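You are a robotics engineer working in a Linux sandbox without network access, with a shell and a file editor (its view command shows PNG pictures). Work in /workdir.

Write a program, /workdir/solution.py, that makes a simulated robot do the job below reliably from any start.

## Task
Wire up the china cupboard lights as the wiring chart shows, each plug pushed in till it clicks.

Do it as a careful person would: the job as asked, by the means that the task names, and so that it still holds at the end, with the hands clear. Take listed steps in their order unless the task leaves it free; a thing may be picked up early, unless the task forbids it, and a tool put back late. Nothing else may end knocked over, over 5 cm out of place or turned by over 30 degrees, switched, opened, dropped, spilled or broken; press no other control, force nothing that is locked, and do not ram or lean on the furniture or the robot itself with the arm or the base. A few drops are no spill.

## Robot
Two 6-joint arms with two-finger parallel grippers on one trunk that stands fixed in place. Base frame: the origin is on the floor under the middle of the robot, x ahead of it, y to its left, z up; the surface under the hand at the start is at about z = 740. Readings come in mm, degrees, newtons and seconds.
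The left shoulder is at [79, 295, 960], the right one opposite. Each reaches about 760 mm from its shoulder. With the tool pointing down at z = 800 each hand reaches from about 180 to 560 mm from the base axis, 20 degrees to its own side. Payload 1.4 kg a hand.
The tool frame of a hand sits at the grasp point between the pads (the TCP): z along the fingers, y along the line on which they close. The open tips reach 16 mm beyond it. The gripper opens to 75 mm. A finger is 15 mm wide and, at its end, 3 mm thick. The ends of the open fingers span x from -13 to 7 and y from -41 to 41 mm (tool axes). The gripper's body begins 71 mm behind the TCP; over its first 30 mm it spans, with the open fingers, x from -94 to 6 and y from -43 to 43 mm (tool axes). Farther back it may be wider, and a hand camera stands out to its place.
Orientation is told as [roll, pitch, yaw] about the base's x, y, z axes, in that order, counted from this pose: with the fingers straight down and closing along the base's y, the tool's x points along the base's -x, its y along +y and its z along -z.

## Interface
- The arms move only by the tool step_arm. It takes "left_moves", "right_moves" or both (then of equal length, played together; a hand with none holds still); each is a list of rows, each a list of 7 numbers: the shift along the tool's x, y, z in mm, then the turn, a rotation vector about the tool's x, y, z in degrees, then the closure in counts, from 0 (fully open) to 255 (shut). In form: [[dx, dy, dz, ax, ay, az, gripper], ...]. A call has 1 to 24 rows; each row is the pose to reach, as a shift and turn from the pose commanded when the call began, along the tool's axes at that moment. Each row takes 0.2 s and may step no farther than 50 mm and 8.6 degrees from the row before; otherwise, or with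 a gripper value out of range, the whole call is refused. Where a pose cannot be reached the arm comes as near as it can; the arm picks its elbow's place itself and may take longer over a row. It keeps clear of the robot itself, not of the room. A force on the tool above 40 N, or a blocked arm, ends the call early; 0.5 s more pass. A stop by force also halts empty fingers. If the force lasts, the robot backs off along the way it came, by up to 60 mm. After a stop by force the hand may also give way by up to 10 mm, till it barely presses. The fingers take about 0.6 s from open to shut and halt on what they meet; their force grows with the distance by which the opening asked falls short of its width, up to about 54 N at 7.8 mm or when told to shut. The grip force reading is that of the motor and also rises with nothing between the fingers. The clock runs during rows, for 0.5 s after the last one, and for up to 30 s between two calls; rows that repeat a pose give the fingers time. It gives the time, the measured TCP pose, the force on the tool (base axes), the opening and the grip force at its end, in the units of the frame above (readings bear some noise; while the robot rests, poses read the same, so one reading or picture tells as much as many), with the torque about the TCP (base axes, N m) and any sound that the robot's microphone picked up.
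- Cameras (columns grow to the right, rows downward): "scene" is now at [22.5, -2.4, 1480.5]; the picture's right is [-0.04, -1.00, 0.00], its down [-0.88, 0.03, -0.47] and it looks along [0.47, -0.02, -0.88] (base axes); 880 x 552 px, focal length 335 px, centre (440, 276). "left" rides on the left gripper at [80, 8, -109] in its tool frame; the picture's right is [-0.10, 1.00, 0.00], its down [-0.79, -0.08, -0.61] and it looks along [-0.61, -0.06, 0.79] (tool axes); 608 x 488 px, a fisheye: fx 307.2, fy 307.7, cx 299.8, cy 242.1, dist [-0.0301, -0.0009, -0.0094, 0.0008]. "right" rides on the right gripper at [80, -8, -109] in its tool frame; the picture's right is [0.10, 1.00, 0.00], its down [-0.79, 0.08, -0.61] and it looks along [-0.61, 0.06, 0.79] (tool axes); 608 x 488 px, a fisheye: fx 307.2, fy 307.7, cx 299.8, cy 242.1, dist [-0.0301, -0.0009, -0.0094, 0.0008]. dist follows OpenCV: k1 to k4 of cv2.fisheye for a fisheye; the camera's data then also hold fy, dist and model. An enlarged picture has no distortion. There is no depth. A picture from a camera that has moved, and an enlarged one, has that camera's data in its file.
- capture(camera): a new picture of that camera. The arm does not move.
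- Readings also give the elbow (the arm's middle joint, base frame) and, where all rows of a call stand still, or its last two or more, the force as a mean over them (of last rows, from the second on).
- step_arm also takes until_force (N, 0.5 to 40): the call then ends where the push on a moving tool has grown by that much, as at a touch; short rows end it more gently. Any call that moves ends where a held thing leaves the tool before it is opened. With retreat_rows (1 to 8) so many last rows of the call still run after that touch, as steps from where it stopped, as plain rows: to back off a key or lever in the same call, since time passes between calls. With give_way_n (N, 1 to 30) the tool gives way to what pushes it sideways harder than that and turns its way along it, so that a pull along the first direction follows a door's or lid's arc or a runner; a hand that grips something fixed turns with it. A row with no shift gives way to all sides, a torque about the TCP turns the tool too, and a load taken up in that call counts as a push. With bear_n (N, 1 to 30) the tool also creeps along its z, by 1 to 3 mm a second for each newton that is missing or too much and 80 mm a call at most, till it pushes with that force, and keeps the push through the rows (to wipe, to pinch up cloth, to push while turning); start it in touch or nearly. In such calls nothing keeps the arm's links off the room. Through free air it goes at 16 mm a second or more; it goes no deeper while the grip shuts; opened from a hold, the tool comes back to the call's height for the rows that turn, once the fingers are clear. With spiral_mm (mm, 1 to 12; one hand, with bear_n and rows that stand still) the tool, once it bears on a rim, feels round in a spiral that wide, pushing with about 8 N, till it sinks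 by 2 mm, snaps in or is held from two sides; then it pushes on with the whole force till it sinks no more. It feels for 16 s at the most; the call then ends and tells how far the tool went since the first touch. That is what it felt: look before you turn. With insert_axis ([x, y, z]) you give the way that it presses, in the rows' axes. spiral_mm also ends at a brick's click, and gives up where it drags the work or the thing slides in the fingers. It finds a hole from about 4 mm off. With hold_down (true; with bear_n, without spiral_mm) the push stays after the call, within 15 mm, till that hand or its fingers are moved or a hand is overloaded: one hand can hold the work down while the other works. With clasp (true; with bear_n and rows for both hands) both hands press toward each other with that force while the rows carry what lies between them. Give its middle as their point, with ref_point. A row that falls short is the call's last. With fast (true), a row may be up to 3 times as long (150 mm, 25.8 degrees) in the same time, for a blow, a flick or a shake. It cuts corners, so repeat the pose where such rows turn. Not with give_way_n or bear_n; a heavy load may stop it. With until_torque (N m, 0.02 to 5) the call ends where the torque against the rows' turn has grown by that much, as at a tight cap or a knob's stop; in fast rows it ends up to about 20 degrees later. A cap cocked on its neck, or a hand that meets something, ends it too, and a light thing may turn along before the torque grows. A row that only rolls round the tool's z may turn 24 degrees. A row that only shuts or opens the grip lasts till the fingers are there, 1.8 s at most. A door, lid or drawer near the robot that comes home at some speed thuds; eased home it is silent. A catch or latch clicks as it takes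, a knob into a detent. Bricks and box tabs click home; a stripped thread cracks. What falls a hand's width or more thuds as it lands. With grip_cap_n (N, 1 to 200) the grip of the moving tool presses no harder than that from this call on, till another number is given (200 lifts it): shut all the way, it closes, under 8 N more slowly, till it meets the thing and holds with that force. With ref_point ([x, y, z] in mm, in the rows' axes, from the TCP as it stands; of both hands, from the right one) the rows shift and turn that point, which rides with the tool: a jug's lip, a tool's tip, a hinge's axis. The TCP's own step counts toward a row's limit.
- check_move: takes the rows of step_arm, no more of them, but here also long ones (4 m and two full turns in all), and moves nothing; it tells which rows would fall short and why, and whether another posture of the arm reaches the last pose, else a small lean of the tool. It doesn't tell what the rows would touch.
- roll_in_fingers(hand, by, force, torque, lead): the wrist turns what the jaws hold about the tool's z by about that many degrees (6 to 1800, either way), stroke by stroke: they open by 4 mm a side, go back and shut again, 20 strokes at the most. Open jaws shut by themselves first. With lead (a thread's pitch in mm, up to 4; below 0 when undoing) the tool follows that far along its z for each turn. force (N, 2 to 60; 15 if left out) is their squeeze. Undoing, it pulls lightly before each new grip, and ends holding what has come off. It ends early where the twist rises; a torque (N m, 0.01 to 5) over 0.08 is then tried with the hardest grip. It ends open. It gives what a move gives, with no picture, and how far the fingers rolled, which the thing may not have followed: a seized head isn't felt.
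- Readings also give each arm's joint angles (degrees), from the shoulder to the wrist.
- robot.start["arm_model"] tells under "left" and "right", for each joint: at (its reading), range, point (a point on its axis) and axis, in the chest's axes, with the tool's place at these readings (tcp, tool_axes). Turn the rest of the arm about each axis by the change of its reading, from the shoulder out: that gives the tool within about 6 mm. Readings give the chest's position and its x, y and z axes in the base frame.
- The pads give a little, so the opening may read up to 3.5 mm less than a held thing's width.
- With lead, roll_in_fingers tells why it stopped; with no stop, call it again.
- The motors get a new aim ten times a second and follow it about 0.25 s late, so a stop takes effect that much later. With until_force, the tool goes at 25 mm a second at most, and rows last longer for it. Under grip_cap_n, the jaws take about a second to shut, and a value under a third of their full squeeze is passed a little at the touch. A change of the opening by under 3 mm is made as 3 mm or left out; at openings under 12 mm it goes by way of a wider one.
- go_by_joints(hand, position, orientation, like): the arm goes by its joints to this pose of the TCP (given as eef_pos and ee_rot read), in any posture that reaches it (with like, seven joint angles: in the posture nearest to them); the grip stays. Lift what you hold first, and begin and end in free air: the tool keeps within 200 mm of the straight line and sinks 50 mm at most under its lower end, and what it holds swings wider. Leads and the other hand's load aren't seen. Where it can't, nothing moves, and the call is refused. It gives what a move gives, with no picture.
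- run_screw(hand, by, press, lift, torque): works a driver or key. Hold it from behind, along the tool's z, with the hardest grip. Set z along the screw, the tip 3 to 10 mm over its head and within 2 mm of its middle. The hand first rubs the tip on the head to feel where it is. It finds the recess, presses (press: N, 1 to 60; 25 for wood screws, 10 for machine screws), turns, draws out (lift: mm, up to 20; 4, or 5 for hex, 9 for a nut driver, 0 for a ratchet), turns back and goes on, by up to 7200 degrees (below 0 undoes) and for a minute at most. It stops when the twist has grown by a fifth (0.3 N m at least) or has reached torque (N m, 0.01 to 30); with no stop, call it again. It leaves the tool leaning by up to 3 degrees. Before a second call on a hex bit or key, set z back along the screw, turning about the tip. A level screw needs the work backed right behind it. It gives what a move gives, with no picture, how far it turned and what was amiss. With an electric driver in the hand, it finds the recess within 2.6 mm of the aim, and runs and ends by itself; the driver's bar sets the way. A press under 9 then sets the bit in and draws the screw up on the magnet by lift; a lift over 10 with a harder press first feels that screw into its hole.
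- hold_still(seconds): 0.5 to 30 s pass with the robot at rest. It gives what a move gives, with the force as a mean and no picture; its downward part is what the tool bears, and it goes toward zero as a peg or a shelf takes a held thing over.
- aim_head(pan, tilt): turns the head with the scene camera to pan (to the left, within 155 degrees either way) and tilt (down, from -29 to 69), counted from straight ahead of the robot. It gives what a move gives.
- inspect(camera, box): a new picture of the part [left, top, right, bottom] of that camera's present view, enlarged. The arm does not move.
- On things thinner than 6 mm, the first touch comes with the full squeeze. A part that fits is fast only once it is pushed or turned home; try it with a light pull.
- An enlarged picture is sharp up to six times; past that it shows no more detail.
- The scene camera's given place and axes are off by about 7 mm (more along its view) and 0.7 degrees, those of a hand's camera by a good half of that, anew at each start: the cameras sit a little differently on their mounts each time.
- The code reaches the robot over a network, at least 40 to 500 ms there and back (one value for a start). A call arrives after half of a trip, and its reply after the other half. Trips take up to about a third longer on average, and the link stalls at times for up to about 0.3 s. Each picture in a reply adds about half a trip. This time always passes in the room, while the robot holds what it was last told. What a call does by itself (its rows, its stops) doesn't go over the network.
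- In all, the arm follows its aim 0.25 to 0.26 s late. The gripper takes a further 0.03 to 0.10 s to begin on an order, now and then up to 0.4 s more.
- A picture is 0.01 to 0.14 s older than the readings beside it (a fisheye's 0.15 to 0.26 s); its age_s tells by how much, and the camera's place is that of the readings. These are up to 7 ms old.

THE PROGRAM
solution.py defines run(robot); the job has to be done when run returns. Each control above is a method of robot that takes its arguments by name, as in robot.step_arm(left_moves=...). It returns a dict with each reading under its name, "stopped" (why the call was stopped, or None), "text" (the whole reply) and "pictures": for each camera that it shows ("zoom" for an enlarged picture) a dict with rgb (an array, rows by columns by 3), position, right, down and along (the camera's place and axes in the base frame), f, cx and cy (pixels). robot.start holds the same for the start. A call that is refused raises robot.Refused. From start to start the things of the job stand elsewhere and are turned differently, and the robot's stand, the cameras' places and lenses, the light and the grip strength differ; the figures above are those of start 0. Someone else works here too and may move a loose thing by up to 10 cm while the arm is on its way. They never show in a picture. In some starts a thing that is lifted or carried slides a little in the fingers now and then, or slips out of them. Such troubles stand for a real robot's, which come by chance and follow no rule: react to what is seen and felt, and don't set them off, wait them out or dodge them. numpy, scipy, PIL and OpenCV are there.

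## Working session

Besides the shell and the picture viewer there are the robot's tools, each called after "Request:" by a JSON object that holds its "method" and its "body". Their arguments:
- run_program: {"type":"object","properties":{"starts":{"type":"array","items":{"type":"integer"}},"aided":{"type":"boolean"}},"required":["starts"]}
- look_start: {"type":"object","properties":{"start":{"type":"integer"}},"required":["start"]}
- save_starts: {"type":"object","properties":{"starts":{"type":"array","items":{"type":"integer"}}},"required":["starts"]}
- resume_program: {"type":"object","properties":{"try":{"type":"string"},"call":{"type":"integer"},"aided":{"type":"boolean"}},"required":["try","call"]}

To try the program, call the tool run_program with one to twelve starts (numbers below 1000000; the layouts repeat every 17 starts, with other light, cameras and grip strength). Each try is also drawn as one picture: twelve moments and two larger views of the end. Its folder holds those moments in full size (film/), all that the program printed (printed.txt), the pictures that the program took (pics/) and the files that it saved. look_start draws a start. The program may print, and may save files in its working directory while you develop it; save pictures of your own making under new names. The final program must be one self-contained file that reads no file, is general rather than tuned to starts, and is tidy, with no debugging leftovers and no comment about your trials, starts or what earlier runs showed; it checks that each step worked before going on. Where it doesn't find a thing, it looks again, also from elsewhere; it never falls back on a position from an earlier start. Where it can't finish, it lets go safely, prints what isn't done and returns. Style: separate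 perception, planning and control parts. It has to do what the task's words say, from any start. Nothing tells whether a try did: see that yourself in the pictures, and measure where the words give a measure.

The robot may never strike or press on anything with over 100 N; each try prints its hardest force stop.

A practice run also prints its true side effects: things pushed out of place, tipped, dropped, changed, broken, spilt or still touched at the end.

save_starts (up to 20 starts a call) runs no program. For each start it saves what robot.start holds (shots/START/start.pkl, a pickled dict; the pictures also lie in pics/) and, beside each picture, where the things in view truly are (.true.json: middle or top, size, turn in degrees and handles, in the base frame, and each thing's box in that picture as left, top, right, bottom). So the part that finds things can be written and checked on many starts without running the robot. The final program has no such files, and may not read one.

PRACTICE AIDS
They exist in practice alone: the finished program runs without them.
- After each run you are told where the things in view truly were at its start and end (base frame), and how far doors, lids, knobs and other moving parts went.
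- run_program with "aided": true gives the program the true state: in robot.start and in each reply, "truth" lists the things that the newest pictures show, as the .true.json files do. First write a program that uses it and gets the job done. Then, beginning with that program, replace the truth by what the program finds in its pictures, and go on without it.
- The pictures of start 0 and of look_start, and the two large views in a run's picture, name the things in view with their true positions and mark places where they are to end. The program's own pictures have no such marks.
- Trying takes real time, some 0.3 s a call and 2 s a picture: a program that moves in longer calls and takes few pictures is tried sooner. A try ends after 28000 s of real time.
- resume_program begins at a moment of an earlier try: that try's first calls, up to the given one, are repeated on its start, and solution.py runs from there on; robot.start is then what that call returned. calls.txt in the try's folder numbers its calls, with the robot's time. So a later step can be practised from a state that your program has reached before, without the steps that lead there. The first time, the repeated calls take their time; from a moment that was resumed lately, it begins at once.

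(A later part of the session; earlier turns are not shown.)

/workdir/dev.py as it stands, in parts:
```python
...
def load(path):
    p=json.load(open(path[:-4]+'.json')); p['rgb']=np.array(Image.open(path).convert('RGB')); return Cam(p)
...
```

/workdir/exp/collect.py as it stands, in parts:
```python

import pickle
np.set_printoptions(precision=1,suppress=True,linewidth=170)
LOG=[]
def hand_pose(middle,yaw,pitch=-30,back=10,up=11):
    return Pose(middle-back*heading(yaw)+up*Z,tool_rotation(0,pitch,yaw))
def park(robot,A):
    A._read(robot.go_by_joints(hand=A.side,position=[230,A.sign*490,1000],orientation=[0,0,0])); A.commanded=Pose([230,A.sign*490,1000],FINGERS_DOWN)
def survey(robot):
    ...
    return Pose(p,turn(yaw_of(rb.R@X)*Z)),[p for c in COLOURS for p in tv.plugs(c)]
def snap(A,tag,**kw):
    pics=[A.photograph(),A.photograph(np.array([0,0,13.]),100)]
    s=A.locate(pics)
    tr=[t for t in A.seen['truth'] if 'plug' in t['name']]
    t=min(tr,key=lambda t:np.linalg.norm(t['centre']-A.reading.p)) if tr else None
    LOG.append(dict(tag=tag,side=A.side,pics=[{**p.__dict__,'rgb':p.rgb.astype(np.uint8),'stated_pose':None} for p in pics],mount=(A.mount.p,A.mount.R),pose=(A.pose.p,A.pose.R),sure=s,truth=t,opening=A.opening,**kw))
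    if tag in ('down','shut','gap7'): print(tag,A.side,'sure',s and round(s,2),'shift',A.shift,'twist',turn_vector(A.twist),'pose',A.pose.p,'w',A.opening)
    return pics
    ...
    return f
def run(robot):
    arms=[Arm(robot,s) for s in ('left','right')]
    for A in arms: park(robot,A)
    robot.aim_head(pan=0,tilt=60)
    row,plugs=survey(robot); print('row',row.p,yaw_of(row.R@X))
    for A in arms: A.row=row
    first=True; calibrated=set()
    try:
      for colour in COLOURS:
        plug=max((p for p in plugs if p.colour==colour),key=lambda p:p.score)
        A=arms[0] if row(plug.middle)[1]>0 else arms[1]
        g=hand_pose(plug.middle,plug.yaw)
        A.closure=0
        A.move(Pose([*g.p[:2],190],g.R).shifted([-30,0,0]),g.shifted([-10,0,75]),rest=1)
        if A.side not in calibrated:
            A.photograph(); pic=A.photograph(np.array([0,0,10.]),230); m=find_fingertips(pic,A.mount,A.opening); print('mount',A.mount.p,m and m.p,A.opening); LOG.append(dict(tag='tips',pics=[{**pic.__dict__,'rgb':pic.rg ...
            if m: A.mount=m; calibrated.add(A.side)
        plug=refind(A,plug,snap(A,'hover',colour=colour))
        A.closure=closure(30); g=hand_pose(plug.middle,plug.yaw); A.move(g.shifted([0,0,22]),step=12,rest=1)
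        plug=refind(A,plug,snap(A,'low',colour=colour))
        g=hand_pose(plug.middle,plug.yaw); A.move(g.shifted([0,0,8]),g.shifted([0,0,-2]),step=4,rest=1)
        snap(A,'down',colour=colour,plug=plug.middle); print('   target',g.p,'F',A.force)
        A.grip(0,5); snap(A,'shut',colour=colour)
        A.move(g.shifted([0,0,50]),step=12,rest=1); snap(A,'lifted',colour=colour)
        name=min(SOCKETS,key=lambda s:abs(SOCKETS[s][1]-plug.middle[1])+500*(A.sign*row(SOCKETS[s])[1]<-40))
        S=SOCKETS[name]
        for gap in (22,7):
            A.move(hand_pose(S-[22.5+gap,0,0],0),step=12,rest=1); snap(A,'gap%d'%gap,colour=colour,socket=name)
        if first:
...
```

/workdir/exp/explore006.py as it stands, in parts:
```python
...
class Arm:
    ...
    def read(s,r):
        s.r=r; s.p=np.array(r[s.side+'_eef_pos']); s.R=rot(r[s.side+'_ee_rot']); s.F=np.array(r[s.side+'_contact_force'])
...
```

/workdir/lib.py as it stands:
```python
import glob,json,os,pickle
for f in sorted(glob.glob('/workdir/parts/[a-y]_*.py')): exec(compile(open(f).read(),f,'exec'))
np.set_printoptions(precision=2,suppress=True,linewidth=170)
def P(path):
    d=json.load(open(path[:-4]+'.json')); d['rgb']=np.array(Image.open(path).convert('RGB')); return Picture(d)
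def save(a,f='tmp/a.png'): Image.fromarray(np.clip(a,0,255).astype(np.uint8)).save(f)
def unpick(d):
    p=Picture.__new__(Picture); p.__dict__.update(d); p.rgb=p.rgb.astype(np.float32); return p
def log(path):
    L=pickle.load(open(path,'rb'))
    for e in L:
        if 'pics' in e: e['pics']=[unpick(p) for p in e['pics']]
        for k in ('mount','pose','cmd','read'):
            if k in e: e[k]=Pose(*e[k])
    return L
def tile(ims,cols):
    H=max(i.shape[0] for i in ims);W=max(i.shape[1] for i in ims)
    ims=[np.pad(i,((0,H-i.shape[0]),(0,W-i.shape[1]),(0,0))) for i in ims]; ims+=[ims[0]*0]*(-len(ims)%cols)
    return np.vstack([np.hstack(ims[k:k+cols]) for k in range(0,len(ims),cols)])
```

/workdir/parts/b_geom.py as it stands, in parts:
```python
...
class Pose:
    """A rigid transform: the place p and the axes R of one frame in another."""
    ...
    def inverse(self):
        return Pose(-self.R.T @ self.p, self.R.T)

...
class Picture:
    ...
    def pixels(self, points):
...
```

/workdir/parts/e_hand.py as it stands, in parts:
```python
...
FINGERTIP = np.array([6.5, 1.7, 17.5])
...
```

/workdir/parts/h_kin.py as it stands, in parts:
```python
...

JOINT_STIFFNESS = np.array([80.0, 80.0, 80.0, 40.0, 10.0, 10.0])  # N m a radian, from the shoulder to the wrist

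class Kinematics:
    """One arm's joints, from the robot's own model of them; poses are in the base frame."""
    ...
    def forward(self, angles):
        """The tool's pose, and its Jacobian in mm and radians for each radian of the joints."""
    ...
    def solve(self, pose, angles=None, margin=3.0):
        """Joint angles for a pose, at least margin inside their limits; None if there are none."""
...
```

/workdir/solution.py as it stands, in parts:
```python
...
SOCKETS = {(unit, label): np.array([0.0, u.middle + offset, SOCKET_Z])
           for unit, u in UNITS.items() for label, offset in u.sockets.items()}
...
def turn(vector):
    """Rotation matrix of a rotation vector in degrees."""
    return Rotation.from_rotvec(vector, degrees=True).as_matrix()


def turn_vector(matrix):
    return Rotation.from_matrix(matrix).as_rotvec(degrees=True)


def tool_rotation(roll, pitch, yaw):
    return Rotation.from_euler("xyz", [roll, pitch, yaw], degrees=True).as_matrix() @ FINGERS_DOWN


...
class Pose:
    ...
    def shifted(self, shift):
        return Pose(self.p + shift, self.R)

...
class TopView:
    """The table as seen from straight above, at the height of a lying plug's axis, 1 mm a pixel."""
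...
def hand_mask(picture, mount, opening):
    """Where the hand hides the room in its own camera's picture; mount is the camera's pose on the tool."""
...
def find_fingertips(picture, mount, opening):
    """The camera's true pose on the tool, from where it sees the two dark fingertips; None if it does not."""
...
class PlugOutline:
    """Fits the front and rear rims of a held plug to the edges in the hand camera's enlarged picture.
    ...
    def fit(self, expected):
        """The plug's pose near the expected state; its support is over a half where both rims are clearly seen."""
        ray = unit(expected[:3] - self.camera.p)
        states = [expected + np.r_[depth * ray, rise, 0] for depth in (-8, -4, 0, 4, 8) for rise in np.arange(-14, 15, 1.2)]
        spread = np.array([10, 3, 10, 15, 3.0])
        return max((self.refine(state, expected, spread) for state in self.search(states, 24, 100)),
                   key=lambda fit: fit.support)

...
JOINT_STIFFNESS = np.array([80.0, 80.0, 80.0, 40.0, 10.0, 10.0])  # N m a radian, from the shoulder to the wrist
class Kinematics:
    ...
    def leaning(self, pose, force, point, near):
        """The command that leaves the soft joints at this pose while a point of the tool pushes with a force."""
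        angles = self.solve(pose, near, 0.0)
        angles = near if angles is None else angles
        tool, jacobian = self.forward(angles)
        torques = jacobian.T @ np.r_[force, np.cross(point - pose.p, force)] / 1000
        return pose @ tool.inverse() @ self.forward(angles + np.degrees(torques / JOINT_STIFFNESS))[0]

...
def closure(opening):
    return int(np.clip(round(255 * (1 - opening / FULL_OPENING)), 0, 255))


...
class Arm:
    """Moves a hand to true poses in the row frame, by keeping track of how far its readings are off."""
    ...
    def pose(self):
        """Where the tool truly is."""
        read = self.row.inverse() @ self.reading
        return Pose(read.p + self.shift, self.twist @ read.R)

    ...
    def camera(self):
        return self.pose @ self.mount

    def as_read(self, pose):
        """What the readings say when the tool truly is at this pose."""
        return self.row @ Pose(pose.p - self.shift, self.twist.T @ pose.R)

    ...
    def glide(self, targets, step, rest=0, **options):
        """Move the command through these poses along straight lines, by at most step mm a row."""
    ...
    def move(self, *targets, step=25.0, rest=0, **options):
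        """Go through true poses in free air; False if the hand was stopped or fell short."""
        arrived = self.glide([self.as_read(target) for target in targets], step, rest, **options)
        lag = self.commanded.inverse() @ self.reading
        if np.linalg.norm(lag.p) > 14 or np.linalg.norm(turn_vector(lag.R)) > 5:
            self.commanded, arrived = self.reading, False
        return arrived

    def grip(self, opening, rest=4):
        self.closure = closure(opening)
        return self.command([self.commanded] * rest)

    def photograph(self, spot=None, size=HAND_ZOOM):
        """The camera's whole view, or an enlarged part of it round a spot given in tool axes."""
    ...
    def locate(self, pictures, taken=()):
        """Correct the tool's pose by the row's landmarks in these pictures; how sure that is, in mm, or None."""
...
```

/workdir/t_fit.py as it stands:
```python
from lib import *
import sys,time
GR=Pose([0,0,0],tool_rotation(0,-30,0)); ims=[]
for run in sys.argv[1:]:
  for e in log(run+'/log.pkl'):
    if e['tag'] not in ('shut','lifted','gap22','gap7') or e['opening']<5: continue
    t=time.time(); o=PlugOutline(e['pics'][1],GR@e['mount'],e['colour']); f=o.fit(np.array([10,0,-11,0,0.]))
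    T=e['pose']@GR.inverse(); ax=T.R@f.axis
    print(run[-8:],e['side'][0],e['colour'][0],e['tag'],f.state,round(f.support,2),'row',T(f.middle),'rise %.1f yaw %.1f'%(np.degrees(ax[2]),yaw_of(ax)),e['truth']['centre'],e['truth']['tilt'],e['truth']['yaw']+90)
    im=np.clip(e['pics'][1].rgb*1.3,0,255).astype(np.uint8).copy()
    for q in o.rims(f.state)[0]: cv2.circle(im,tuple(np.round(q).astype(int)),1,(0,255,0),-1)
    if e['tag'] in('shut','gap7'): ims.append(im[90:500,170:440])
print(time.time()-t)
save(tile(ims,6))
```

Request:
{"method": "run_program", "body": {"starts": [4,9], "aided": true}}

```text
start 4: the program ran to its end; ended at 159 s after 99 calls; force stops 0; side effects: none; picture: runs/011_start4/film.png
truly, at the start (base frame, mm): red lead middle [374.0, 127.0, 744.0]; red plug middle [460.0, 134.0, 746.0], turned -102.0 degrees; red plug middle [450.0, 84.0, 747.0], turned -104.0 degrees; blue lead middle [388.0, -229.0, 742.0]; blue plug middle [473.0, -243.0, 746.0], turned -116.0 degrees; blue plug middle [452.0, -288.0, 746.0], turned -116.0 degrees; white lead middle [296.0, 284.0, 742.0]; white plug middle [373.0, 322.0, 746.0], turned -81.0 degrees; white plug middle [381.0, 273.0, 746.0], turned -81.0 degrees; white lead middle [390.0, 25.0, 742.0]; white plug middle [475.0, 34.0, 746.0], turned -100.0 degrees; white plug middle [466.0, -14.0, 746.0], turned -101.0 degrees; white lead middle [397.0, -371.0, 742.0]; white plug middle [484.0, -366.0, 746.0], turned -104.0 degrees; white plug middle [472.0, -414.0, 746.0], turned -103.0 degrees
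truly, at the end (base frame, mm): red lead middle [372.0, 116.0, 744.0]; red plug middle [460.0, 133.0, 746.0], turned -90.0 degrees; red plug middle [448.0, 88.0, 747.0], turned -94.0 degrees; blue lead middle [386.0, -237.0, 742.0]; blue plug middle [473.0, -243.0, 746.0], turned -114.0 degrees; blue plug middle [451.0, -289.0, 746.0], turned -107.0 degrees; white lead middle [296.0, 284.0, 742.0]; white plug middle [373.0, 322.0, 746.0], turned -81.0 degrees; white plug middle [381.0, 273.0, 746.0], turned -81.0 degrees; white lead middle [390.0, 21.0, 742.0]; white plug middle [477.0, 34.0, 747.0], turned -100.0 degrees; white plug middle [465.0, -14.0, 746.0], turned -97.0 degrees; white lead middle [397.0, -371.0, 742.0]; white plug middle [484.0, -366.0, 746.0], turned -104.0 degrees; white plug middle [472.0, -414.0, 746.0], turned -103.0 degrees
mount [  80.4    8.1 -108.5] None 75.0
   seen [-84.2 173.8   6.5] -14.0 0.85 moved [0.2 0.7 0. ]
   seen [-84.2 174.    6.5] -14.0 0.87 moved [0.1 0.2 0. ]
down left sure 0.77 shift [-13.1   2.8  -8.2] twist [0.1 0.8 0.8] pose [-93.1 174.9  17.8] w 29.5
   target [-93.9 176.4  17.4] F [ 0.1 -0.4  0.4]
shut left sure 0.7 shift [-13.    2.6  -8.4] twist [0.1 1.  0.8] pose [-92.4 174.8  18. ] w 11.5
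gap7 left sure 0.22 shift [-12.6   3.   -8.4] twist [0.  1.  0.8] pose [-42.5 158.1  49.5] w 11.5
press (5, 0, 0) 0 [-3.8  0.5 -1.6] [ 0.   0.6 -0.1] [-2.42, 1.02, 0.26] [ 0.  -0.3  0.1] None
press (15, 0, 0) 0 [-12.7   0.5  -4.2] [ 0.7  2.5 -0.5] [-3.71, 1.1, 0.3] [-0.4  0.   0.1] None
press (25, 0, 0) 0 [-21.8   0.9  -8.2] [ 1.3  4.5 -1.1] [-5.55, 0.87, 1.03] [-0.1 -0.2 -0.4] None
press (25, 5, 0) 0 [-21.5  -2.7  -9.3] [ 0.9  4.7 -1.4] [-1.82, -1.82, 0.31] [0.5 1.  0. ] None
press (25, -5, 0) 0 [-21.6   6.1  -9.3] [ 1.5  4.8 -1.1] [-4.91, 2.1, 0.35] [-0.5  0.3 -0.1] None
press (25, 0, 5) 0 [-21.7   1.7 -14.2] [ 1.3  4.5 -1.1] [-0.64, -1.72, -0.26] [0.5 0.9 0. ] None
press (25, 0, 5) -4 [-22.6   1.9 -15.8] [ 0.9  5.5 -1.2] [-0.92, -1.13, -0.19] [ 0.   1.2 -0.1] None
press (35, 0, 10) -6 [-32.    2.5 -20.5] [ 1.4  7.2 -1.7] [-5.01, 0.46, -0.47] [-0.6  0.6  0.2] None
press (45, 0, 12) -8 [-41.6   2.9 -22.5] [ 1.9  9.4 -2.3] [-7.19, 0.11, 1.11] [-0.3  0.5  0.1] None
press (15, 0, 0) 0 [-12.8   1.5  -9.4] [ 0.9  2.3 -1. ] [-1.45, -0.21, -0.67] [0.2 0.1 0.1] None
mount [  80.5   -7.3 -109.6] [  75.5   -6.8 -101.9] 75.0
   seen [ -61.3 -153.1    6.5] -26.0 0.93 moved [ 0.7 -0.8  0. ]
   seen [ -61.3 -153.1    6.5] -26.0 0.91 moved [ 0. -0.  0.]
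down right sure 0.57 shift [-17.6   6.3   2.1] twist [ 0.6 -2.1  1.9] pose [ -70.3 -147.5   17.8] w 29.5
   target [ -70.3 -148.7   17.4] F [-1.7 -0.4  1.6]
shut right sure 0.51 shift [-17.4   6.1   1.9] twist [ 0.5 -2.3  1.8] pose [ -68.9 -147.    18. ] w 11.3
gap7 right sure 0.23 shift [-17.5   4.2   2.7] twist [ 0.1 -2.4  1.7] pose [ -39.7 -169.8   49.2] w 11.3
   seen [-68.8  75.9   6.5] -10.0 0.95 moved [0.3 0.1 0. ]
   seen [-69.2  75.9   6.5] -10.0 0.93 moved [-0.4 -0.   0. ]
down right sure 0.41 shift [-19.6   8.6  -0.2] twist [ 1.3 -1.6  1.6] pose [-77.   78.2  20.5] w 29.5
   target [-79.   77.6  17.4] F [0.2 0.4 1.4]
shut right sure 0.4 shift [-19.4   8.3  -0.2] twist [ 1.2 -1.6  1.6] pose [-77.   77.8  20. ] w 11.3
gap7 right sure 0.19 shift [-19.7   8.4   1. ] twist [ 1.  -1.9  1.8] pose [-40.2  60.3  49.5] w 11.3

start 9: the program ran to its end; ended at 140 s after 98 calls; force stops 0; side effects: none; picture: runs/011_start9/film.png
truly, at the start (base frame, mm): red lead middle [352.0, 93.0, 742.0]; red plug middle [433.0, 122.0, 746.0], turned -87.0 degrees; red plug middle [436.0, 72.0, 746.0], turned -87.0 degrees; blue lead middle [415.0, -103.0, 747.0]; blue plug middle [501.0, -121.0, 746.0], turned -119.0 degrees; blue plug middle [472.0, -172.0, 746.0], turned -121.0 degrees; white lead middle [320.0, 293.0, 742.0]; white plug middle [393.0, 340.0, 746.0], turned -74.0 degrees; white plug middle [407.0, 292.0, 746.0], turned -74.0 degrees; white lead middle [401.0, -73.0, 742.0]; white plug middle [463.0, -21.0, 746.0], turned -68.0 degrees; white plug middle [491.0, -59.0, 746.0], turned -66.0 degrees; white lead middle [341.0, -362.0, 742.0]; white plug middle [424.0, -338.0, 746.0], turned -91.0 degrees; white plug middle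 [423.0, -388.0, 746.0], turned -91.0 degrees
truly, at the end (base frame, mm): red lead middle [354.0, 87.0, 742.0]; red plug middle [437.0, 123.0, 747.0], turned -79.0 degrees; red plug middle [435.0, 75.0, 747.0], turned -82.0 degrees; blue lead middle [413.0, -112.0, 746.0]; blue plug middle [501.0, -121.0, 747.0], turned -112.0 degrees; blue plug middle [476.0, -172.0, 747.0], turned -117.0 degrees; white lead middle [319.0, 297.0, 742.0]; white plug middle [392.0, 336.0, 747.0], turned -79.0 degrees; white plug middle [407.0, 292.0, 746.0], turned -77.0 degrees; white lead middle [401.0, -73.0, 742.0]; white plug middle [463.0, -21.0, 746.0], turned -68.0 degrees; white plug middle [491.0, -59.0, 747.0], turned -66.0 degrees; white lead middle [341.0, -362.0, 742.0]; white plug middle [424.0, -338.0, 746.0], turned -91.0 degrees; white plug middle [423.0, -388.0, 746.0], turned -91.0 degrees
108.4] [  79.2    7.5 -105.4] 75.0
   seen [-99.4 162.2   6.5] 2.0 0.88 moved [-0.4  0.4  0. ]
   seen [-99.4 162.2   6.5] 2.0 0.92 moved [ 0. -0.  0.]
down left sure 0.52 shift [-10.4   8.6  -1.2] twist [ 2.3  0.7 -1.7] pose [-107.9  161.5   18.6] w 30.1
   target [-109.4  161.9   17.4] F [0.  0.  0.9]
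shut left sure 0.52 shift [-10.6   8.3  -1.1] twist [ 2.4  0.7 -1.7] pose [-107.7  161.3   18.3] w 11.2
gap7 left sure 0.21 shift [-11.7   5.5  -1.4] twist [ 2.3  0.8 -1.8] pose [-40.8 158.3  50. ] w 11.2
press (5, 0, 0) 0 [-4.   0.6  0.1] [0.2 0.5 0.1] [-2.45, 1.05, 0.44] [-0.1 -0.3 -0.2] None
press (15, 0, 0) 0 [-13.3   1.   -4.4] [ 0.7  2.4 -0.4] [-4.07, 1.01, 0.8] [ 0.2 -0.2  0.3] None
press (25, 0, 0) 0 [-22.2   0.8  -7.9] [ 1.3  4.5 -0.9] [-5.7, 0.97, 1.11] [-0.1 -0.4  0.2] None
press (25, 5, 0) 0 [-22.   -2.7  -9.5] [ 0.8  4.7 -1.3] [-1.46, -1.71, 0.12] [0.2 0.7 0.2] None
press (25, -5, 0) 0 [-22.6   5.9  -9.4] [ 1.2  4.9 -0.9] [-4.97, 1.9, 0.3] [-0.3  0.1 -0.1] None
press (25, 0, 5) 0 [-22.1   1.5 -13.9] [ 1.2  5.  -0.9] [-1.41, -0.92, -1.24] [0.3 0.6 0.2] None
press (25, 0, 5) -4 [-22.6   1.6 -15.5] [ 1.2  5.9 -1.2] [-1.2, -1.21, -0.17] [-0.1  1.  -0.3] None
press (35, 0, 10) -6 [-32.6   2.2 -20.8] [ 1.4  7.3 -1.8] [-4.62, -0.19, -0.98] [-0.4  0.6  0.3] None
press (45, 0, 12) -8 [-42.2   2.5 -23. ] [ 1.7  9.3 -2.2] [-8.14, 1.28, 1.06] [-0.5  0.4 -0.1] None
press (15, 0, 0) 0 [-13.1   1.2  -8.6] [ 1.   2.7 -1.1] [-2.68, 0.3, -0.45] [ 0.  -0.6 -0.1] None
mount [  80.5   -7.9 -109.7] [  80.8   -5.  -104.5] 75.0
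   seen [-62.9 -81.9   6.5] -32.0 0.94 moved [0.3 0.2 0. ]
   seen [-63.1 -81.9   6.5] -32.0 0.92 moved [-0.2 -0.   0. ]
down right sure 0.74 shift [-13.8  -0.5  -3. ] twist [ 1.9  1.3 -2.5] pose [-70.4 -75.   18. ] w 30.4
   target [-71.5 -76.6  17.4] F [-0.2  1.   2.8]
shut right sure 0.71 shift [-13.5  -0.8  -3.2] twist [ 1.9  1.3 -2.5] pose [-70.5 -76.   17.9] w 11.2
gap7 right sure 0.2 shift [-15.5  -0.2  -3.6] twist [ 2.   1.9 -2.2] pose [-40.5 -60.   49.8] w 11.2
   seen [-142.2  430.1    6.5] 16.0 0.97 moved [-0.2  0.9  0. ]
   seen [-142.3  430.1    6.5] 16.0 0.93 moved [-0.1 -0.   0. ]
down left sure 2.31 shift [-9.5  3.7 -1.1] twist [ 1.1  1.4 -1.8] pose [-149.6  426.6   17.2] w 30.1
   target [-151.9  427.3   17.4] F [ 0.5 -0.8  0.5]
shut left sure 2.29 shift [-9.5  3.6 -1.2] twist [ 1.2  1.4 -1.7] pose [-148.9  426.5   17.4] w 11.2
gap7 left sure 1.06 shift [-10.5   4.4  -1.3] twist [ 1.5  1.4 -1.3] pose [-40.7 401.6  49.9] w 11.2
```

```bash
cd /workdir; python t_fit.py runs/011_start4 runs/011_start9 | grep -v "lifted\|gap22"; python - <<'EOF'
from lib import *
for run in ('011_start4','011_start9'):
  for e in log(f'runs/{run}/log.pkl'):
    if e['tag']!='press': continue
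    K=Kinematics(e['model'],Pose([0,0,960],np.eye(3)))
    q=K.solve(e['read'],e['q'],0); qc=K.solve(e['cmd'],q,0)
    J=K.forward(q)[1]; tau=-J.T@np.r_[e['F'],e['T']*1000]/1000
    print('dq',qc-q,'tau',tau,'tau/Kp',tau-np.radians(qc-q)*[80,80,80,10,10,10])
print(J, q)
EOF
```

```text
1_start4 l r shut [  9.08   2.71 -11.38 -10.54   2.28] 0.38 row [-82.95 175.22   6.63] rise -10.4 yaw -11.8 [451.0, 85.0, 747.0] 88 -13.0
1_start4 l r gap7 [  7.39   2.85 -11.    -8.95   1.59] 0.4 row [-35.07 160.86  38.53] rise -8.9 yaw 1.4 [500.0, 71.0, 778.0] 88 0.0
1_start4 r b shut [ 10.8    0.21 -13.44  -0.22  -0.33] 0.84 row [ -58.87 -151.48    4.69] rise 0.5 yaw -26.2 [475.0, -241.0, 747.0] 90 -26.0
1_start4 r b gap7 [ 12.21   0.29 -14.11   0.61  -0.48] 0.79 row [ -27.43 -169.58   35.13] rise 0.9 yaw -0.5 [505.0, -260.0, 778.0] 90 0.0
1_start4 r w shut [  8.22   0.19 -15.06  -0.1   -0.26] 0.79 row [-68.79  76.65   5.  ] rise 0.1 yaw -10.4 [466.0, -14.0, 746.0] 90 -10.0
1_start4 r w gap7 [  8.36   0.19 -15.14   0.01  -0.41] 0.84 row [-31.84  60.53  34.39] rise 0.2 yaw -0.4 [503.0, -30.0, 776.0] 90 0.0
1_start9 l r shut [  9.05  -0.22 -13.37  -0.69  -0.2 ] 0.9 row [-98.51 161.39   4.97] rise -0.2 yaw 1.8 [436.0, 71.0, 746.0] 90 2.0
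1_start9 l r gap7 [  9.39  -0.24 -13.51  -0.59  -0.13] 0.83 row [-31.42 158.11  36.49] rise -0.5 yaw 0.1 [503.0, 68.0, 778.0] 90 0.0
1_start9 r b shut [ 11.16   0.13 -13.32   0.23  -0.03] 0.91 row [-60.95 -81.76   4.66] rise 0.4 yaw -32.1 [473.0, -172.0, 746.0] 90 -32.0
1_start9 r b gap7 [ 12.54   0.18 -13.93   1.09  -0.11] 0.87 row [-27.93 -59.77  35.93] rise 1.3 yaw -0.1 [504.0, -150.0, 779.0] 90 0.0
1_start9 l w shut [  8.63  -0.2  -12.61  -0.54  -0.64] 0.91 row [-140.43  428.58    4.82] rise -0.1 yaw 15.2 [394.0, 338.0, 747.0] 90 15.0
1_start9 l w gap7 [  8.49  -0.18 -12.51  -0.6   -0.44] 0.77 row [-32.13 401.56  37.39] rise -0.4 yaw -0.0 [503.0, 311.0, 779.0] 90 0.0
0.5432846546173096
dq [-0.06  0.15 -0.47 -0.28  0.27 -0.12] tau [-0.09 -0.32 -0.85 -0.56  0.    0.03] tau/Kp [-0.   -0.53 -0.19 -0.51 -0.04  0.06]
dq [-0.44  0.15 -0.47 -2.26  0.63 -0.21] tau [-0.35 -0.52 -1.26 -0.84  0.14  0.02] tau/Kp [ 0.26 -0.73 -0.61 -0.45  0.03  0.05]
dq [-0.74 -0.02 -0.56 -4.02  1.09 -0.18] tau [-0.92 -0.47 -1.58 -1.16  0.29  0.06] tau/Kp [ 0.11 -0.43 -0.8  -0.46  0.09  0.09]
dq [-0.91 -0.49  0.07 -4.19  1.57 -0.22] tau [-1.22 -0.1  -0.28 -0.26  0.41 -0.06] tau/Kp [ 0.05  0.59 -0.38  0.47  0.13 -0.02]
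dq [-0.19  0.1  -1.01 -3.92  1.33  0.34] tau [-0.2  -0.83 -1.81 -1.24  0.11  0.07] tau/Kp [ 0.06 -0.97 -0.4  -0.55 -0.12  0.01]
dq [-0.65 -0.62 -0.98 -2.98  1.13 -0.1 ] tau [-0.91 -0.17 -0.07 -0.05  0.31 -0.05] tau/Kp [ 0.    0.7   1.3   0.47  0.11 -0.04]
dq [-0.37 -0.86 -0.37 -4.06  2.11 -0.28] tau [-0.72 -0.24 -0.25 -0.17  0.3  -0.04] tau/Kp [-0.21  0.97  0.27  0.54 -0.07  0.01]
dq [-0.68 -0.63 -1.21 -5.18  2.53 -0.34] tau [-0.91 -1.11 -1.84 -1.12  0.37 -0.04] tau/Kp [ 0.04 -0.22 -0.16 -0.21 -0.07  0.02]
dq [-0.94 -0.28 -1.33 -7.6   3.17 -0.38] tau [-1.57 -0.69 -2.03 -1.41  0.53 -0.04] tau/Kp [-0.25 -0.3  -0.17 -0.09 -0.03  0.03]
dq [-0.42 -0.27 -1.12 -1.    0.54  0.38] tau [-0.41 -0.55 -0.63 -0.33  0.14 -0.01] tau/Kp [ 0.17 -0.17  0.93 -0.16  0.04 -0.08]
dq [-0.15  0.39 -0.51 -0.49 -0.01 -0.24] tau [-0.12 -0.24 -0.81 -0.55  0.02  0.06] tau/Kp [ 0.09 -0.79 -0.1  -0.46  0.03  0.1 ]
dq [-0.46  0.29 -0.82 -2.03  0.47 -0.31] tau [-0.46 -0.36 -1.23 -0.88  0.11  0.03] tau/Kp [ 0.17 -0.77 -0.08 -0.53  0.03  0.08]
dq [-0.78  0.08 -0.69 -4.    0.95 -0.36] tau [-0.87 -0.46 -1.61 -1.18  0.26  0.02] tau/Kp [ 0.23 -0.58 -0.64 -0.48  0.09  0.09]
dq [-0.89 -0.43 -0.08 -4.1   1.58 -0.36] tau [-1.08 -0.1  -0.2  -0.17  0.37 -0.09] tau/Kp [ 0.17  0.51 -0.09  0.54  0.1  -0.02]
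dq [-0.17  0.29 -1.4  -3.7   1.51  0.13] tau [-0.32 -0.86 -1.81 -1.22  0.13  0.08] tau/Kp [-0.08 -1.26  0.14 -0.58 -0.14  0.06]
dq [-0.58 -0.79 -0.44 -3.74  1.35 -0.27] tau [-0.72 -0.81 -0.7  -0.33  0.25 -0.04] tau/Kp [ 0.1   0.3  -0.08  0.33  0.02  0.  ]
dq [-0.44 -1.16  0.42 -5.02  1.95 -0.2 ] tau [-0.85 -0.25 -0.29 -0.2   0.34 -0.03] tau/Kp [-0.23  1.37 -0.89  0.68 -0.    0.  ]
dq [-0.73 -0.65 -1.25 -5.17  2.55 -0.19] tau [-1.12 -1.26 -1.76 -1.02  0.43 -0.06] tau/Kp [-0.11 -0.36 -0.01 -0.11 -0.01 -0.02]
dq [-0.94 -0.22 -1.6  -7.3   3.29 -0.49] tau [-1.31 -0.99 -2.55 -1.73  0.46  0.03] tau/Kp [ 0.   -0.67 -0.32 -0.45 -0.12  0.12]
dq [-0.42 -0.36 -0.63 -1.73  0.66  0.39] tau [-0.5  -0.64 -0.98 -0.56  0.14  0.02] tau/Kp [ 0.08 -0.14 -0.1  -0.26  0.03 -0.04]
[[-231.3  -165.81 -318.59 -204.02   75.64    0.24]
 [-444.2    93.39  179.44  114.91  148.7   -43.96]
 [  -0.   -480.5  -283.12  -67.88   14.88    0.94]
 [   0.      0.49    0.49    0.49    0.79   -0.47]
 [   0.      0.87    0.87    0.87   -0.44    0.02]
 [  -1.      0.     -0.     -0.      0.43    0.88]] [ 29.39  48.4   86.76  19.45 102.54  27.2 ]
```

View /workdir/tmp/a.png

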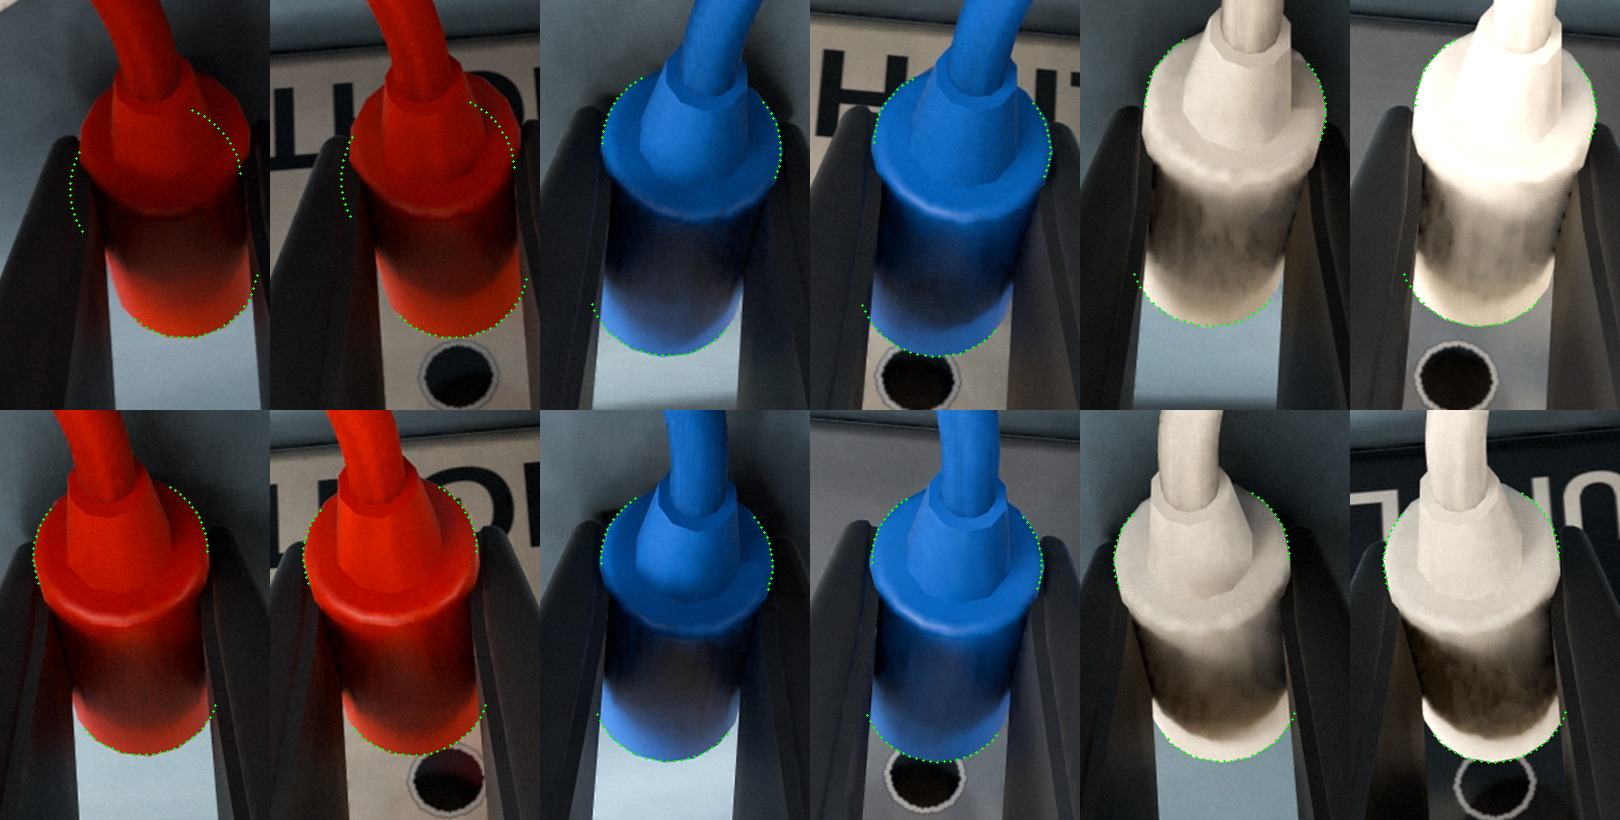

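```bash
cd /workdir; sed -i 's/np.array(\[80.0, 80.0, 80.0, 40.0, 10.0, 10.0\])/np.array([80.0, 80.0, 80.0, 10.0, 10.0, 10.0])/' parts/h_kin.py; df -h /workdir | tail -1; du -sh runs; ls runs/011_start9 runs/008_start4/pics | head -30 | tr '\n' ' '
python - <<'EOF'
from lib import *
ims=[]
for run in ('011_start4','011_start9'):
  for e in log(f'runs/{run}/log.pkl'):
    if e['tag']=='tips':
        p=e['pics'][0]; im=np.clip(p.rgb*1.4,0,255).astype(np.uint8).copy()
        for s in(-1,1):
            q=p.pixels(e['mount'].inverse()((FINGERTIP+[0,37.5,0])*[1,s,1])); cv2.circle(im,tuple(np.round(q).astype(int)),2,(0,255,0),-1)
        ims.append(im[180:450])
save(tile(ims,2))
EOF
```

```text
/dev/vda        252G  1.9G   80G   3% /
430M	runs
runs/008_start4/pics: 097_zoom.json 097_zoom.png 099_left.json 099_left.png 100_zoom.json 100_zoom.png 104_left.json 104_left.png 105_zoom.json 105_zoom.png 107_left.json 107_left.png 108_zoom.json 108_zoom.png 111_left.json 111_left.png 112_zoom.json 112_zoom.png 113_scene.json 113_scene.png  runs/011_start9: calls.txt film film.png log.pkl pics printed.txt solution.py 
```

View /workdir/tmp/a.png

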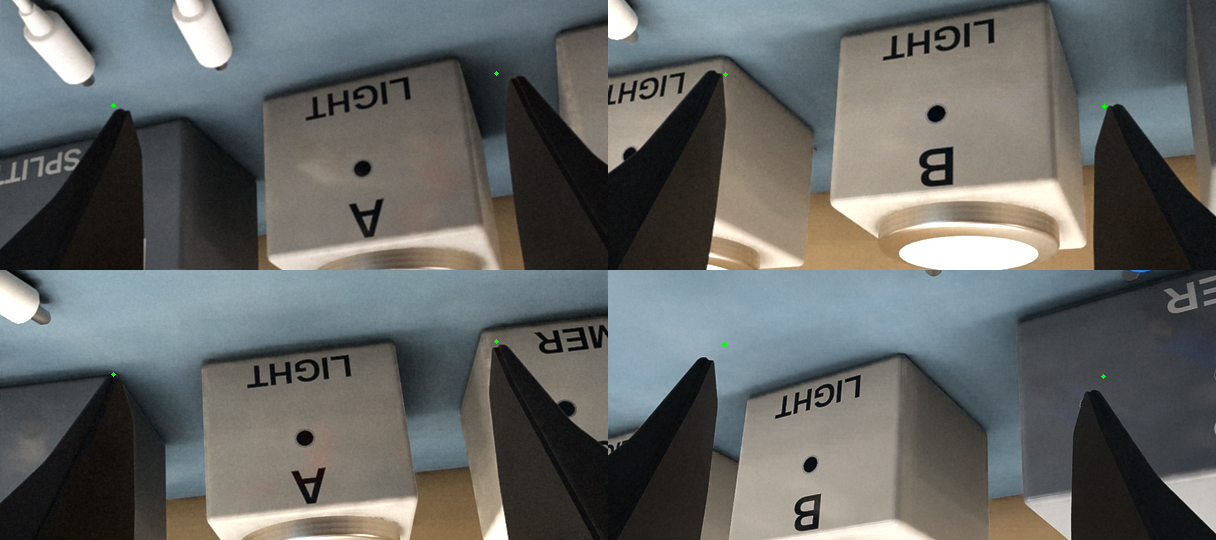

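```bash
cd /workdir; cat > exp/rec.py <<'EOF'

# ---- practice only: record and replay
import pickle as _pk, json as _js, os as _os, glob as _gl, io as _io
np.set_printoptions(precision=1,suppress=True,linewidth=170)
def _pack(r):
    r=dict(r); r['pictures']={k:{**v,'rgb':cv2.imencode('.png',np.asarray(v['rgb'],np.uint8),[cv2.IMWRITE_PNG_COMPRESSION,1])[1]} for k,v in (r.get('pictures') or {}).items()}; return r
def _unpack(r):
    r=dict(r); r['pictures']={k:{**v,'rgb':cv2.imdecode(v['rgb'],1)} for k,v in r['pictures'].items()}; return r
def _load(path):
    out=[]
    with open(path,'rb') as f:
        try:
            while True: out.append(_pk.load(f))
        except (EOFError,_pk.UnpicklingError): pass
    return out
class EndOfTape(BaseException): pass
class Tape:
    def __init__(s,robot,old=None,upto=0):
        s.robot,s.n,s.old=robot,0,[]
        s.Refused=robot.Refused if robot else type('Refused',(Exception,),{})
        if robot and robot.start['clock']>0:
            j=_js.load(open('/workdir/exp/resume.json')); old,upto=j['try'],j['call']
        if old: s.old=_load(f'/workdir/runs/{old}/tape.pkl')[:upto+1]
        s.out=open('tape.pkl','wb') if robot else None
        s.start=_unpack(s.old[0][2]) if s.old else robot.start
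        s.put(('start',{},_pack(s.start)))
    def put(s,e):
        if s.out: _pk.dump(e,s.out); s.out.flush()
    def __getattr__(s,name):
        def call(**kw):
            s.n+=1
            if s.n<len(s.old):
                e=s.old[s.n]
                if e[0]!=name: print('TAPE MISMATCH',s.n,e[0],name); raise EndOfTape()
                s.put(e); return _unpack(e[2])
            if not s.robot: raise EndOfTape()
            r=getattr(s.robot,name)(**kw); s.put((name,kw,_pack(r))); return r
        return call
_run=run
def run(robot):
    _run(Tape(robot))
EOF
cat > build.sh <<'EOF'
#!/bin/bash
# usage: build.sh [experiment main | rec]
cd /workdir
if [ "$1" = rec ]; then cat parts/[a-z]_*.py exp/rec.py > solution.py
elif [ -n "$1" ]; then cat parts/[a-y]_*.py "$@" exp/rec.py > solution.py; else cat parts/[a-z]_*.py > solution.py; fi; python -m py_compile solution.py && wc -l solution.py
EOF
python - <<'EOF'
s=open('exp/collect.py').read()
open('exp/base.py','w').write(s[:s.index('def snap')].replace('import pickle\n','')+'''
GR=Pose([0,0,0],tool_rotation(0,-30,0))
def calibrate(A):
    A.closure=0; found=[]
    for y in (200,160,120):
        A.move(Pose(A.row.inverse()([330,A.sign*y,850]),tool_rotation(0,-15,0)))
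        if not hasattr(A,'lens'): A.photograph()
        m=find_fingertips(A.photograph(np.array([0,0,10.]),230),A.mount,A.opening)
        if m: found.append(m.p)
    print('mount',A.mount.p,found)
    if found: A.mount=Pose(np.median(found,axis=0),A.mount.R)
def look(A):
    pics=[A.photograph(),A.photograph(np.array([0,0,13.]),100)]; A.sure=A.locate(pics); return pics
def refind(A,plug,pics):
    masks=[hand_mask(q,A.mount,A.opening+1.5) for q in pics]
    c=np.round(plug.middle[:2]).astype(int)
    return min(TopView(pics,A.camera,c-70,c+70,masks).plugs(plug.colour),key=lambda p:np.linalg.norm(p.middle-plug.middle))
def pick(A,plug):
    g=hand_pose(plug.middle,plug.yaw); A.closure=closure(30)
    A.move(g.shifted([-10,0,75]),rest=1); plug=refind(A,plug,look(A))
    g=hand_pose(plug.middle,plug.yaw); A.move(g.shifted([0,0,22]),step=12,rest=1); plug=refind(A,plug,look(A))
    g=hand_pose(plug.middle,plug.yaw); A.move(g.shifted([0,0,8]),g.shifted([0,0,-2]),step=4,rest=1)
    A.grip(0,5); A.move(g.shifted([0,0,50]),step=12,rest=1)
def held(A,colour,S,tag=''):
    pics=look(A); f=PlugOutline(pics[1],GR@A.mount,colour).fit(np.array([10,0,-12,0,0.]))
    H=GR.inverse()@Pose(f.middle+22.5*f.axis,turn(f.state[4]*Z)@turn(-f.state[3]*Y))
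    T=A.pose@H; c=A.camera.p; hit=c+(T.p-c)*(0-c[0])/(T.p[0]-c[0])
    tr=[t for t in A.seen.get('truth',[]) if t['name']==colour+' plug']
    t=min(tr,key=lambda t:np.linalg.norm(t['centre']-A.reading.p)) if tr else None
    q=A.kinematics.solve(A.reading,A.angles,0); qc=A.kinematics.solve(A.commanded,q,0)
    J=A.kinematics.forward(q)[1]; W=np.linalg.solve(J.T,np.radians(qc-q)*JOINT_STIFFNESS*1000) if qc is not None else np.zeros(6)
    print(A.robot.n,tag,'tip',T.p-S,'hit',(hit-S)[1:],'rot',turn_vector(T.R),'st',f.state[[0,2,3]],round(f.support,2),'F',W[:3],A.force,t and (t['centre'],t['tilt']))
    return H
def sounds(A):
    x=[l for l in A.reply['text'].split('\\n') if not l.startswith(('left','right','chest','head','clock'))]
    if x or A.reply['stopped']: print('   !!',x,A.reply['stopped'],[k for k in A.reply if not k.startswith(('left','right','chest','head'))])
''')
open('exp/ins1.py','w').write('''
def run(robot):
    arms=[Arm(robot,s) for s in ('left','right')]
    for A in arms: park(robot,A)
    robot.aim_head(pan=0,tilt=60)
    row,plugs=survey(robot)
    A=arms[0]; A.row=row; calibrate(A)
    plug=min((p for p in plugs if p.colour=='red'),key=lambda p:p.middle[1]); pick(A,plug)
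    S=SOCKETS['light A','A']
    A.move(hand_pose(S-[22.5+18,0,0],0),step=15,rest=1)
    for gap in (8,3,2):
        H=held(A,'red',S,'servo'); lag=A.reading.p-A.commanded.p
        A.glide([A.as_read(Pose(S-[gap,0,0],np.eye(3))@H.inverse()).shifted(-lag*(gap<8))],3,2)
    H=held(A,'red',S,'near'); lag=A.reading.p-A.commanded.p
    T=A.as_read(Pose(S,np.eye(3))@H.inverse()).shifted(-lag)
    for F in (0.7,2,4,7,10,14,18,22,26):
        A.glide([A.kinematics.leaning(T,F*X,T(H.p),A.angles)],4,2); sounds(A)
        held(A,'red',S,'F%g'%F)
    A.glide([T],8,2); held(A,'red',S,'relaxed')
    A.grip(24); A.move(A.pose.shifted([-15,0,40])); A.photograph()
''')
EOF
./build.sh exp/base.py exp/ins1.py
```

```text
880 solution.py
```

Request:
{"method": "run_program", "body": {"starts": [9], "aided": true}}

```text
start 9: the program ran to its end; ended at 91 s after 69 calls; force stops 0; side effects: none; picture: runs/012_start9/film.png
truly, at the start (base frame, mm): red lead middle [352.0, 93.0, 742.0]; red plug middle [433.0, 122.0, 746.0], turned -87.0 degrees; red plug middle [436.0, 72.0, 746.0], turned -87.0 degrees; blue lead middle [415.0, -103.0, 747.0]; blue plug middle [501.0, -121.0, 746.0], turned -119.0 degrees; blue plug middle [472.0, -172.0, 746.0], turned -121.0 degrees; white lead middle [320.0, 293.0, 742.0]; white plug middle [393.0, 340.0, 746.0], turned -74.0 degrees; white plug middle [407.0, 292.0, 746.0], turned -74.0 degrees; white lead middle [401.0, -73.0, 742.0]; white plug middle [463.0, -21.0, 746.0], turned -68.0 degrees; white plug middle [491.0, -59.0, 746.0], turned -66.0 degrees; white lead middle [341.0, -362.0, 742.0]; white plug middle [424.0, -338.0, 746.0], turned -91.0 degrees; white plug middle [423.0, -388.0, 746.0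], turned -91.0 degrees
truly, at the end (base frame, mm): red lead middle [396.0, 76.0, 753.0]; red plug middle [435.0, 121.0, 746.0], turned -77.0 degrees; red plug middle [521.0, 70.0, 780.0], turned -89.0 degrees; blue lead middle [415.0, -103.0, 747.0]; blue plug middle [501.0, -121.0, 746.0], turned -119.0 degrees; blue plug middle [472.0, -172.0, 746.0], turned -121.0 degrees; white lead middle [320.0, 293.0, 742.0]; white plug middle [393.0, 340.0, 746.0], turned -74.0 degrees; white plug middle [407.0, 292.0, 746.0], turned -74.0 degrees; white lead middle [401.0, -73.0, 742.0]; white plug middle [463.0, -21.0, 746.0], turned -68.0 degrees; white plug middle [491.0, -59.0, 746.0], turned -66.0 degrees; white lead middle [341.0, -362.0, 742.0]; white plug middle [424.0, -338.0, 746.0], turned -91.0 degrees; white plug middle [423.0, -388.0, 746.0], turned -91.0 degrees
mount [  80.5    8.  -108.4] [array([  73.7,    7.9, -103.8]), array([  79.5,    7.4, -105.4])]
26 servo tip [-16.3  -0.9  -1. ] hit [-1.6 -7.8] rot [-0.1 -1.   0.3] st [ 12.6 -13.5   0.7] 0.87 F [ 4.9 -2.8 -0.5] [-1.6  1.1  0.7] ([494.0, 69.0, 779.0], 90)
29 servo tip [-10.1   0.1   1.1] hit [-0.4 -3.3] rot [0.  0.5 0.2] st [ 11.1 -12.7  -0. ] 0.81 F [ 4.1 -2.1 -0.1] [-1.1  0.9  0.2] ([502.0, 70.0, 781.0], 90)
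32 servo tip [-3.7 -0.3 -0.1] hit [-0.4 -1.7] rot [ 0.  -0.1  0.3] st [ 11.7 -13.    0.5] 0.81 F [ 1.8 -0.5 -0.6] [-1.7  0.2 -0.1] ([508.0, 69.0, 780.0], 90)
35 near tip [ 0.1 -0.2  0.5] hit [-0.2  0.5] rot [ 0.  -0.4 -0.1] st [ 12.1 -13.2   0.6] 0.82 F [ 2.8 -1.3 -0.4] [-1.7  0.3  0.4] ([511.0, 70.0, 780.0], 90)
38 F0.7 tip [0.3 0.2 0.3] hit [0.2 0.4] rot [ 0.   0.1 -0. ] st [ 11.9 -13.1   0.3] 0.82 F [ 1.2 -0.1 -0.5] [-1.8  0.5 -0.3] ([511.0, 70.0, 780.0], 90)
41 F2 tip [ 1.9  0.2 -0. ] hit [0.2 0.8] rot [ 0.  -0.3 -0. ] st [ 12.5 -13.4   0.7] 0.84 F [ 0.4  0.9 -0.4] [-1.   0.2  1.2] ([512.0, 70.0, 780.0], 90)
44 F4 tip [1.7 0.2 0.1] hit [0.2 0.9] rot [0.1 0.4 0. ] st [ 11.9 -13.1   0.2] 0.85 F [-2.7  3.9 -0.8] [-4.3  0.9  0.1] ([513.0, 70.0, 780.0], 90)
47 F7 tip [ 4.   0.1 -0.2] hit [0.3 1.5] rot [-0.1 -1.1 -0. ] st [ 13.  -13.7   1. ] 0.87 F [6.1 0.1 0.1] [-6.1 -0.4 -0.3] ([514.0, 70.0, 780.0], 90)
50 F10 tip [ 4.7  0.  -0.1] hit [0.3 1.9] rot [-0.1 -1.3 -0. ] st [ 13.  -13.7   1. ] 0.88 F [10.8 -1.3  0.6] [-7.9 -0.5 -0.2] ([515.0, 70.0, 780.0], 90)
53 F14 tip [4.7 0.1 0.1] hit [0.3 2.1] rot [-0.2 -0.9  0.2] st [ 12.1 -13.3   0.4] 0.86 F [13.6 -0.9  0.6] [-11.5   0.6  -1. ] ([516.0, 70.0, 780.0], 91)
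56 F18 tip [ 6.3  0.1 -0.1] hit [0.3 2.5] rot [-0.2 -1.6  0.2] st [ 12.9 -13.7   0.9] 0.88 F [15.5  0.1  0.8] [-15.7  -0.5  -1.1] ([516.0, 70.0, 780.0], 91)
   !! ['heard: snap'] None ['stopped', 'text', 'clock', 'heard', 'truth', 'pictures']
59 F22 tip [9.5 0.2 0.3] hit [0.6 4. ] rot [-0.4 -1.6  0.4] st [ 11.9 -13.1   0. ] 0.85 F [21.2 -1.7  2. ] [-19.4   0.3  -2.2] ([521.0, 70.0, 780.0], 91)
62 F26 tip [10.4  0.1  0. ] hit [0.5 4.1] rot [-0.4 -2.   0.4] st [ 12.7 -13.6   0.4] 0.86 F [24.3 -1.4  1.8] [-21.8   0.1  -2.4] ([521.0, 70.0, 780.0], 91)
66 relaxed tip [8.6 0.2 0.3] hit [0.6 3.8] rot [-1.3  1.2  0.8] st [ 11.  -12.6  -2.6] 0.86 F [ 2.8 -2.5  1.8] [ 1.2  0.6 -1.1] ([521.0, 70.0, 780.0], 89)
```

```bash
cd /workdir; python - <<'EOF'
s=open('exp/ins1.py').read()
i=s.index("    H=held(A,'red',S,'near')")
open('exp/ins2.py','w').write(s[:i]+'''    H=held(A,'red',S,'near')
    for off in ((0,1.0,0),(0,-1.5,0),(0,0,1.5),(0,0,-1.5),(0,2.2,0),(0,0,-2.5),(0,0,3.0)):
        print('OFF',off)
        goal=A.as_read(Pose(S+off,np.eye(3))@H.inverse())
        A.glide([goal.shifted([-10,0,0]),goal.shifted([-4,0,0])],3,1)
        for k in range(3):
            A.glide([A.commanded.shifted(0.8*(goal.p-[2.5,0,0]-A.reading.p))],3,1)
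        T=goal.shifted(A.commanded.p-A.reading.p)
        for F in (1,5,10):
            A.glide([A.kinematics.leaning(T,F*X,T(H.p),A.angles)],4,2); sounds(A)
            held(A,'red',S,'F%g'%F)
        A.glide([T,T.shifted([-25,0,0])],6,1); print('   back',A.reading.p-A.commanded.p)
        A.glide([T.shifted([-10,0,0])],6,1)
''')
EOF
./build.sh exp/base.py exp/ins2.py; echo '{"try":"012_start9","call":33}' > exp/resume.json
```

```text
886 solution.py
```

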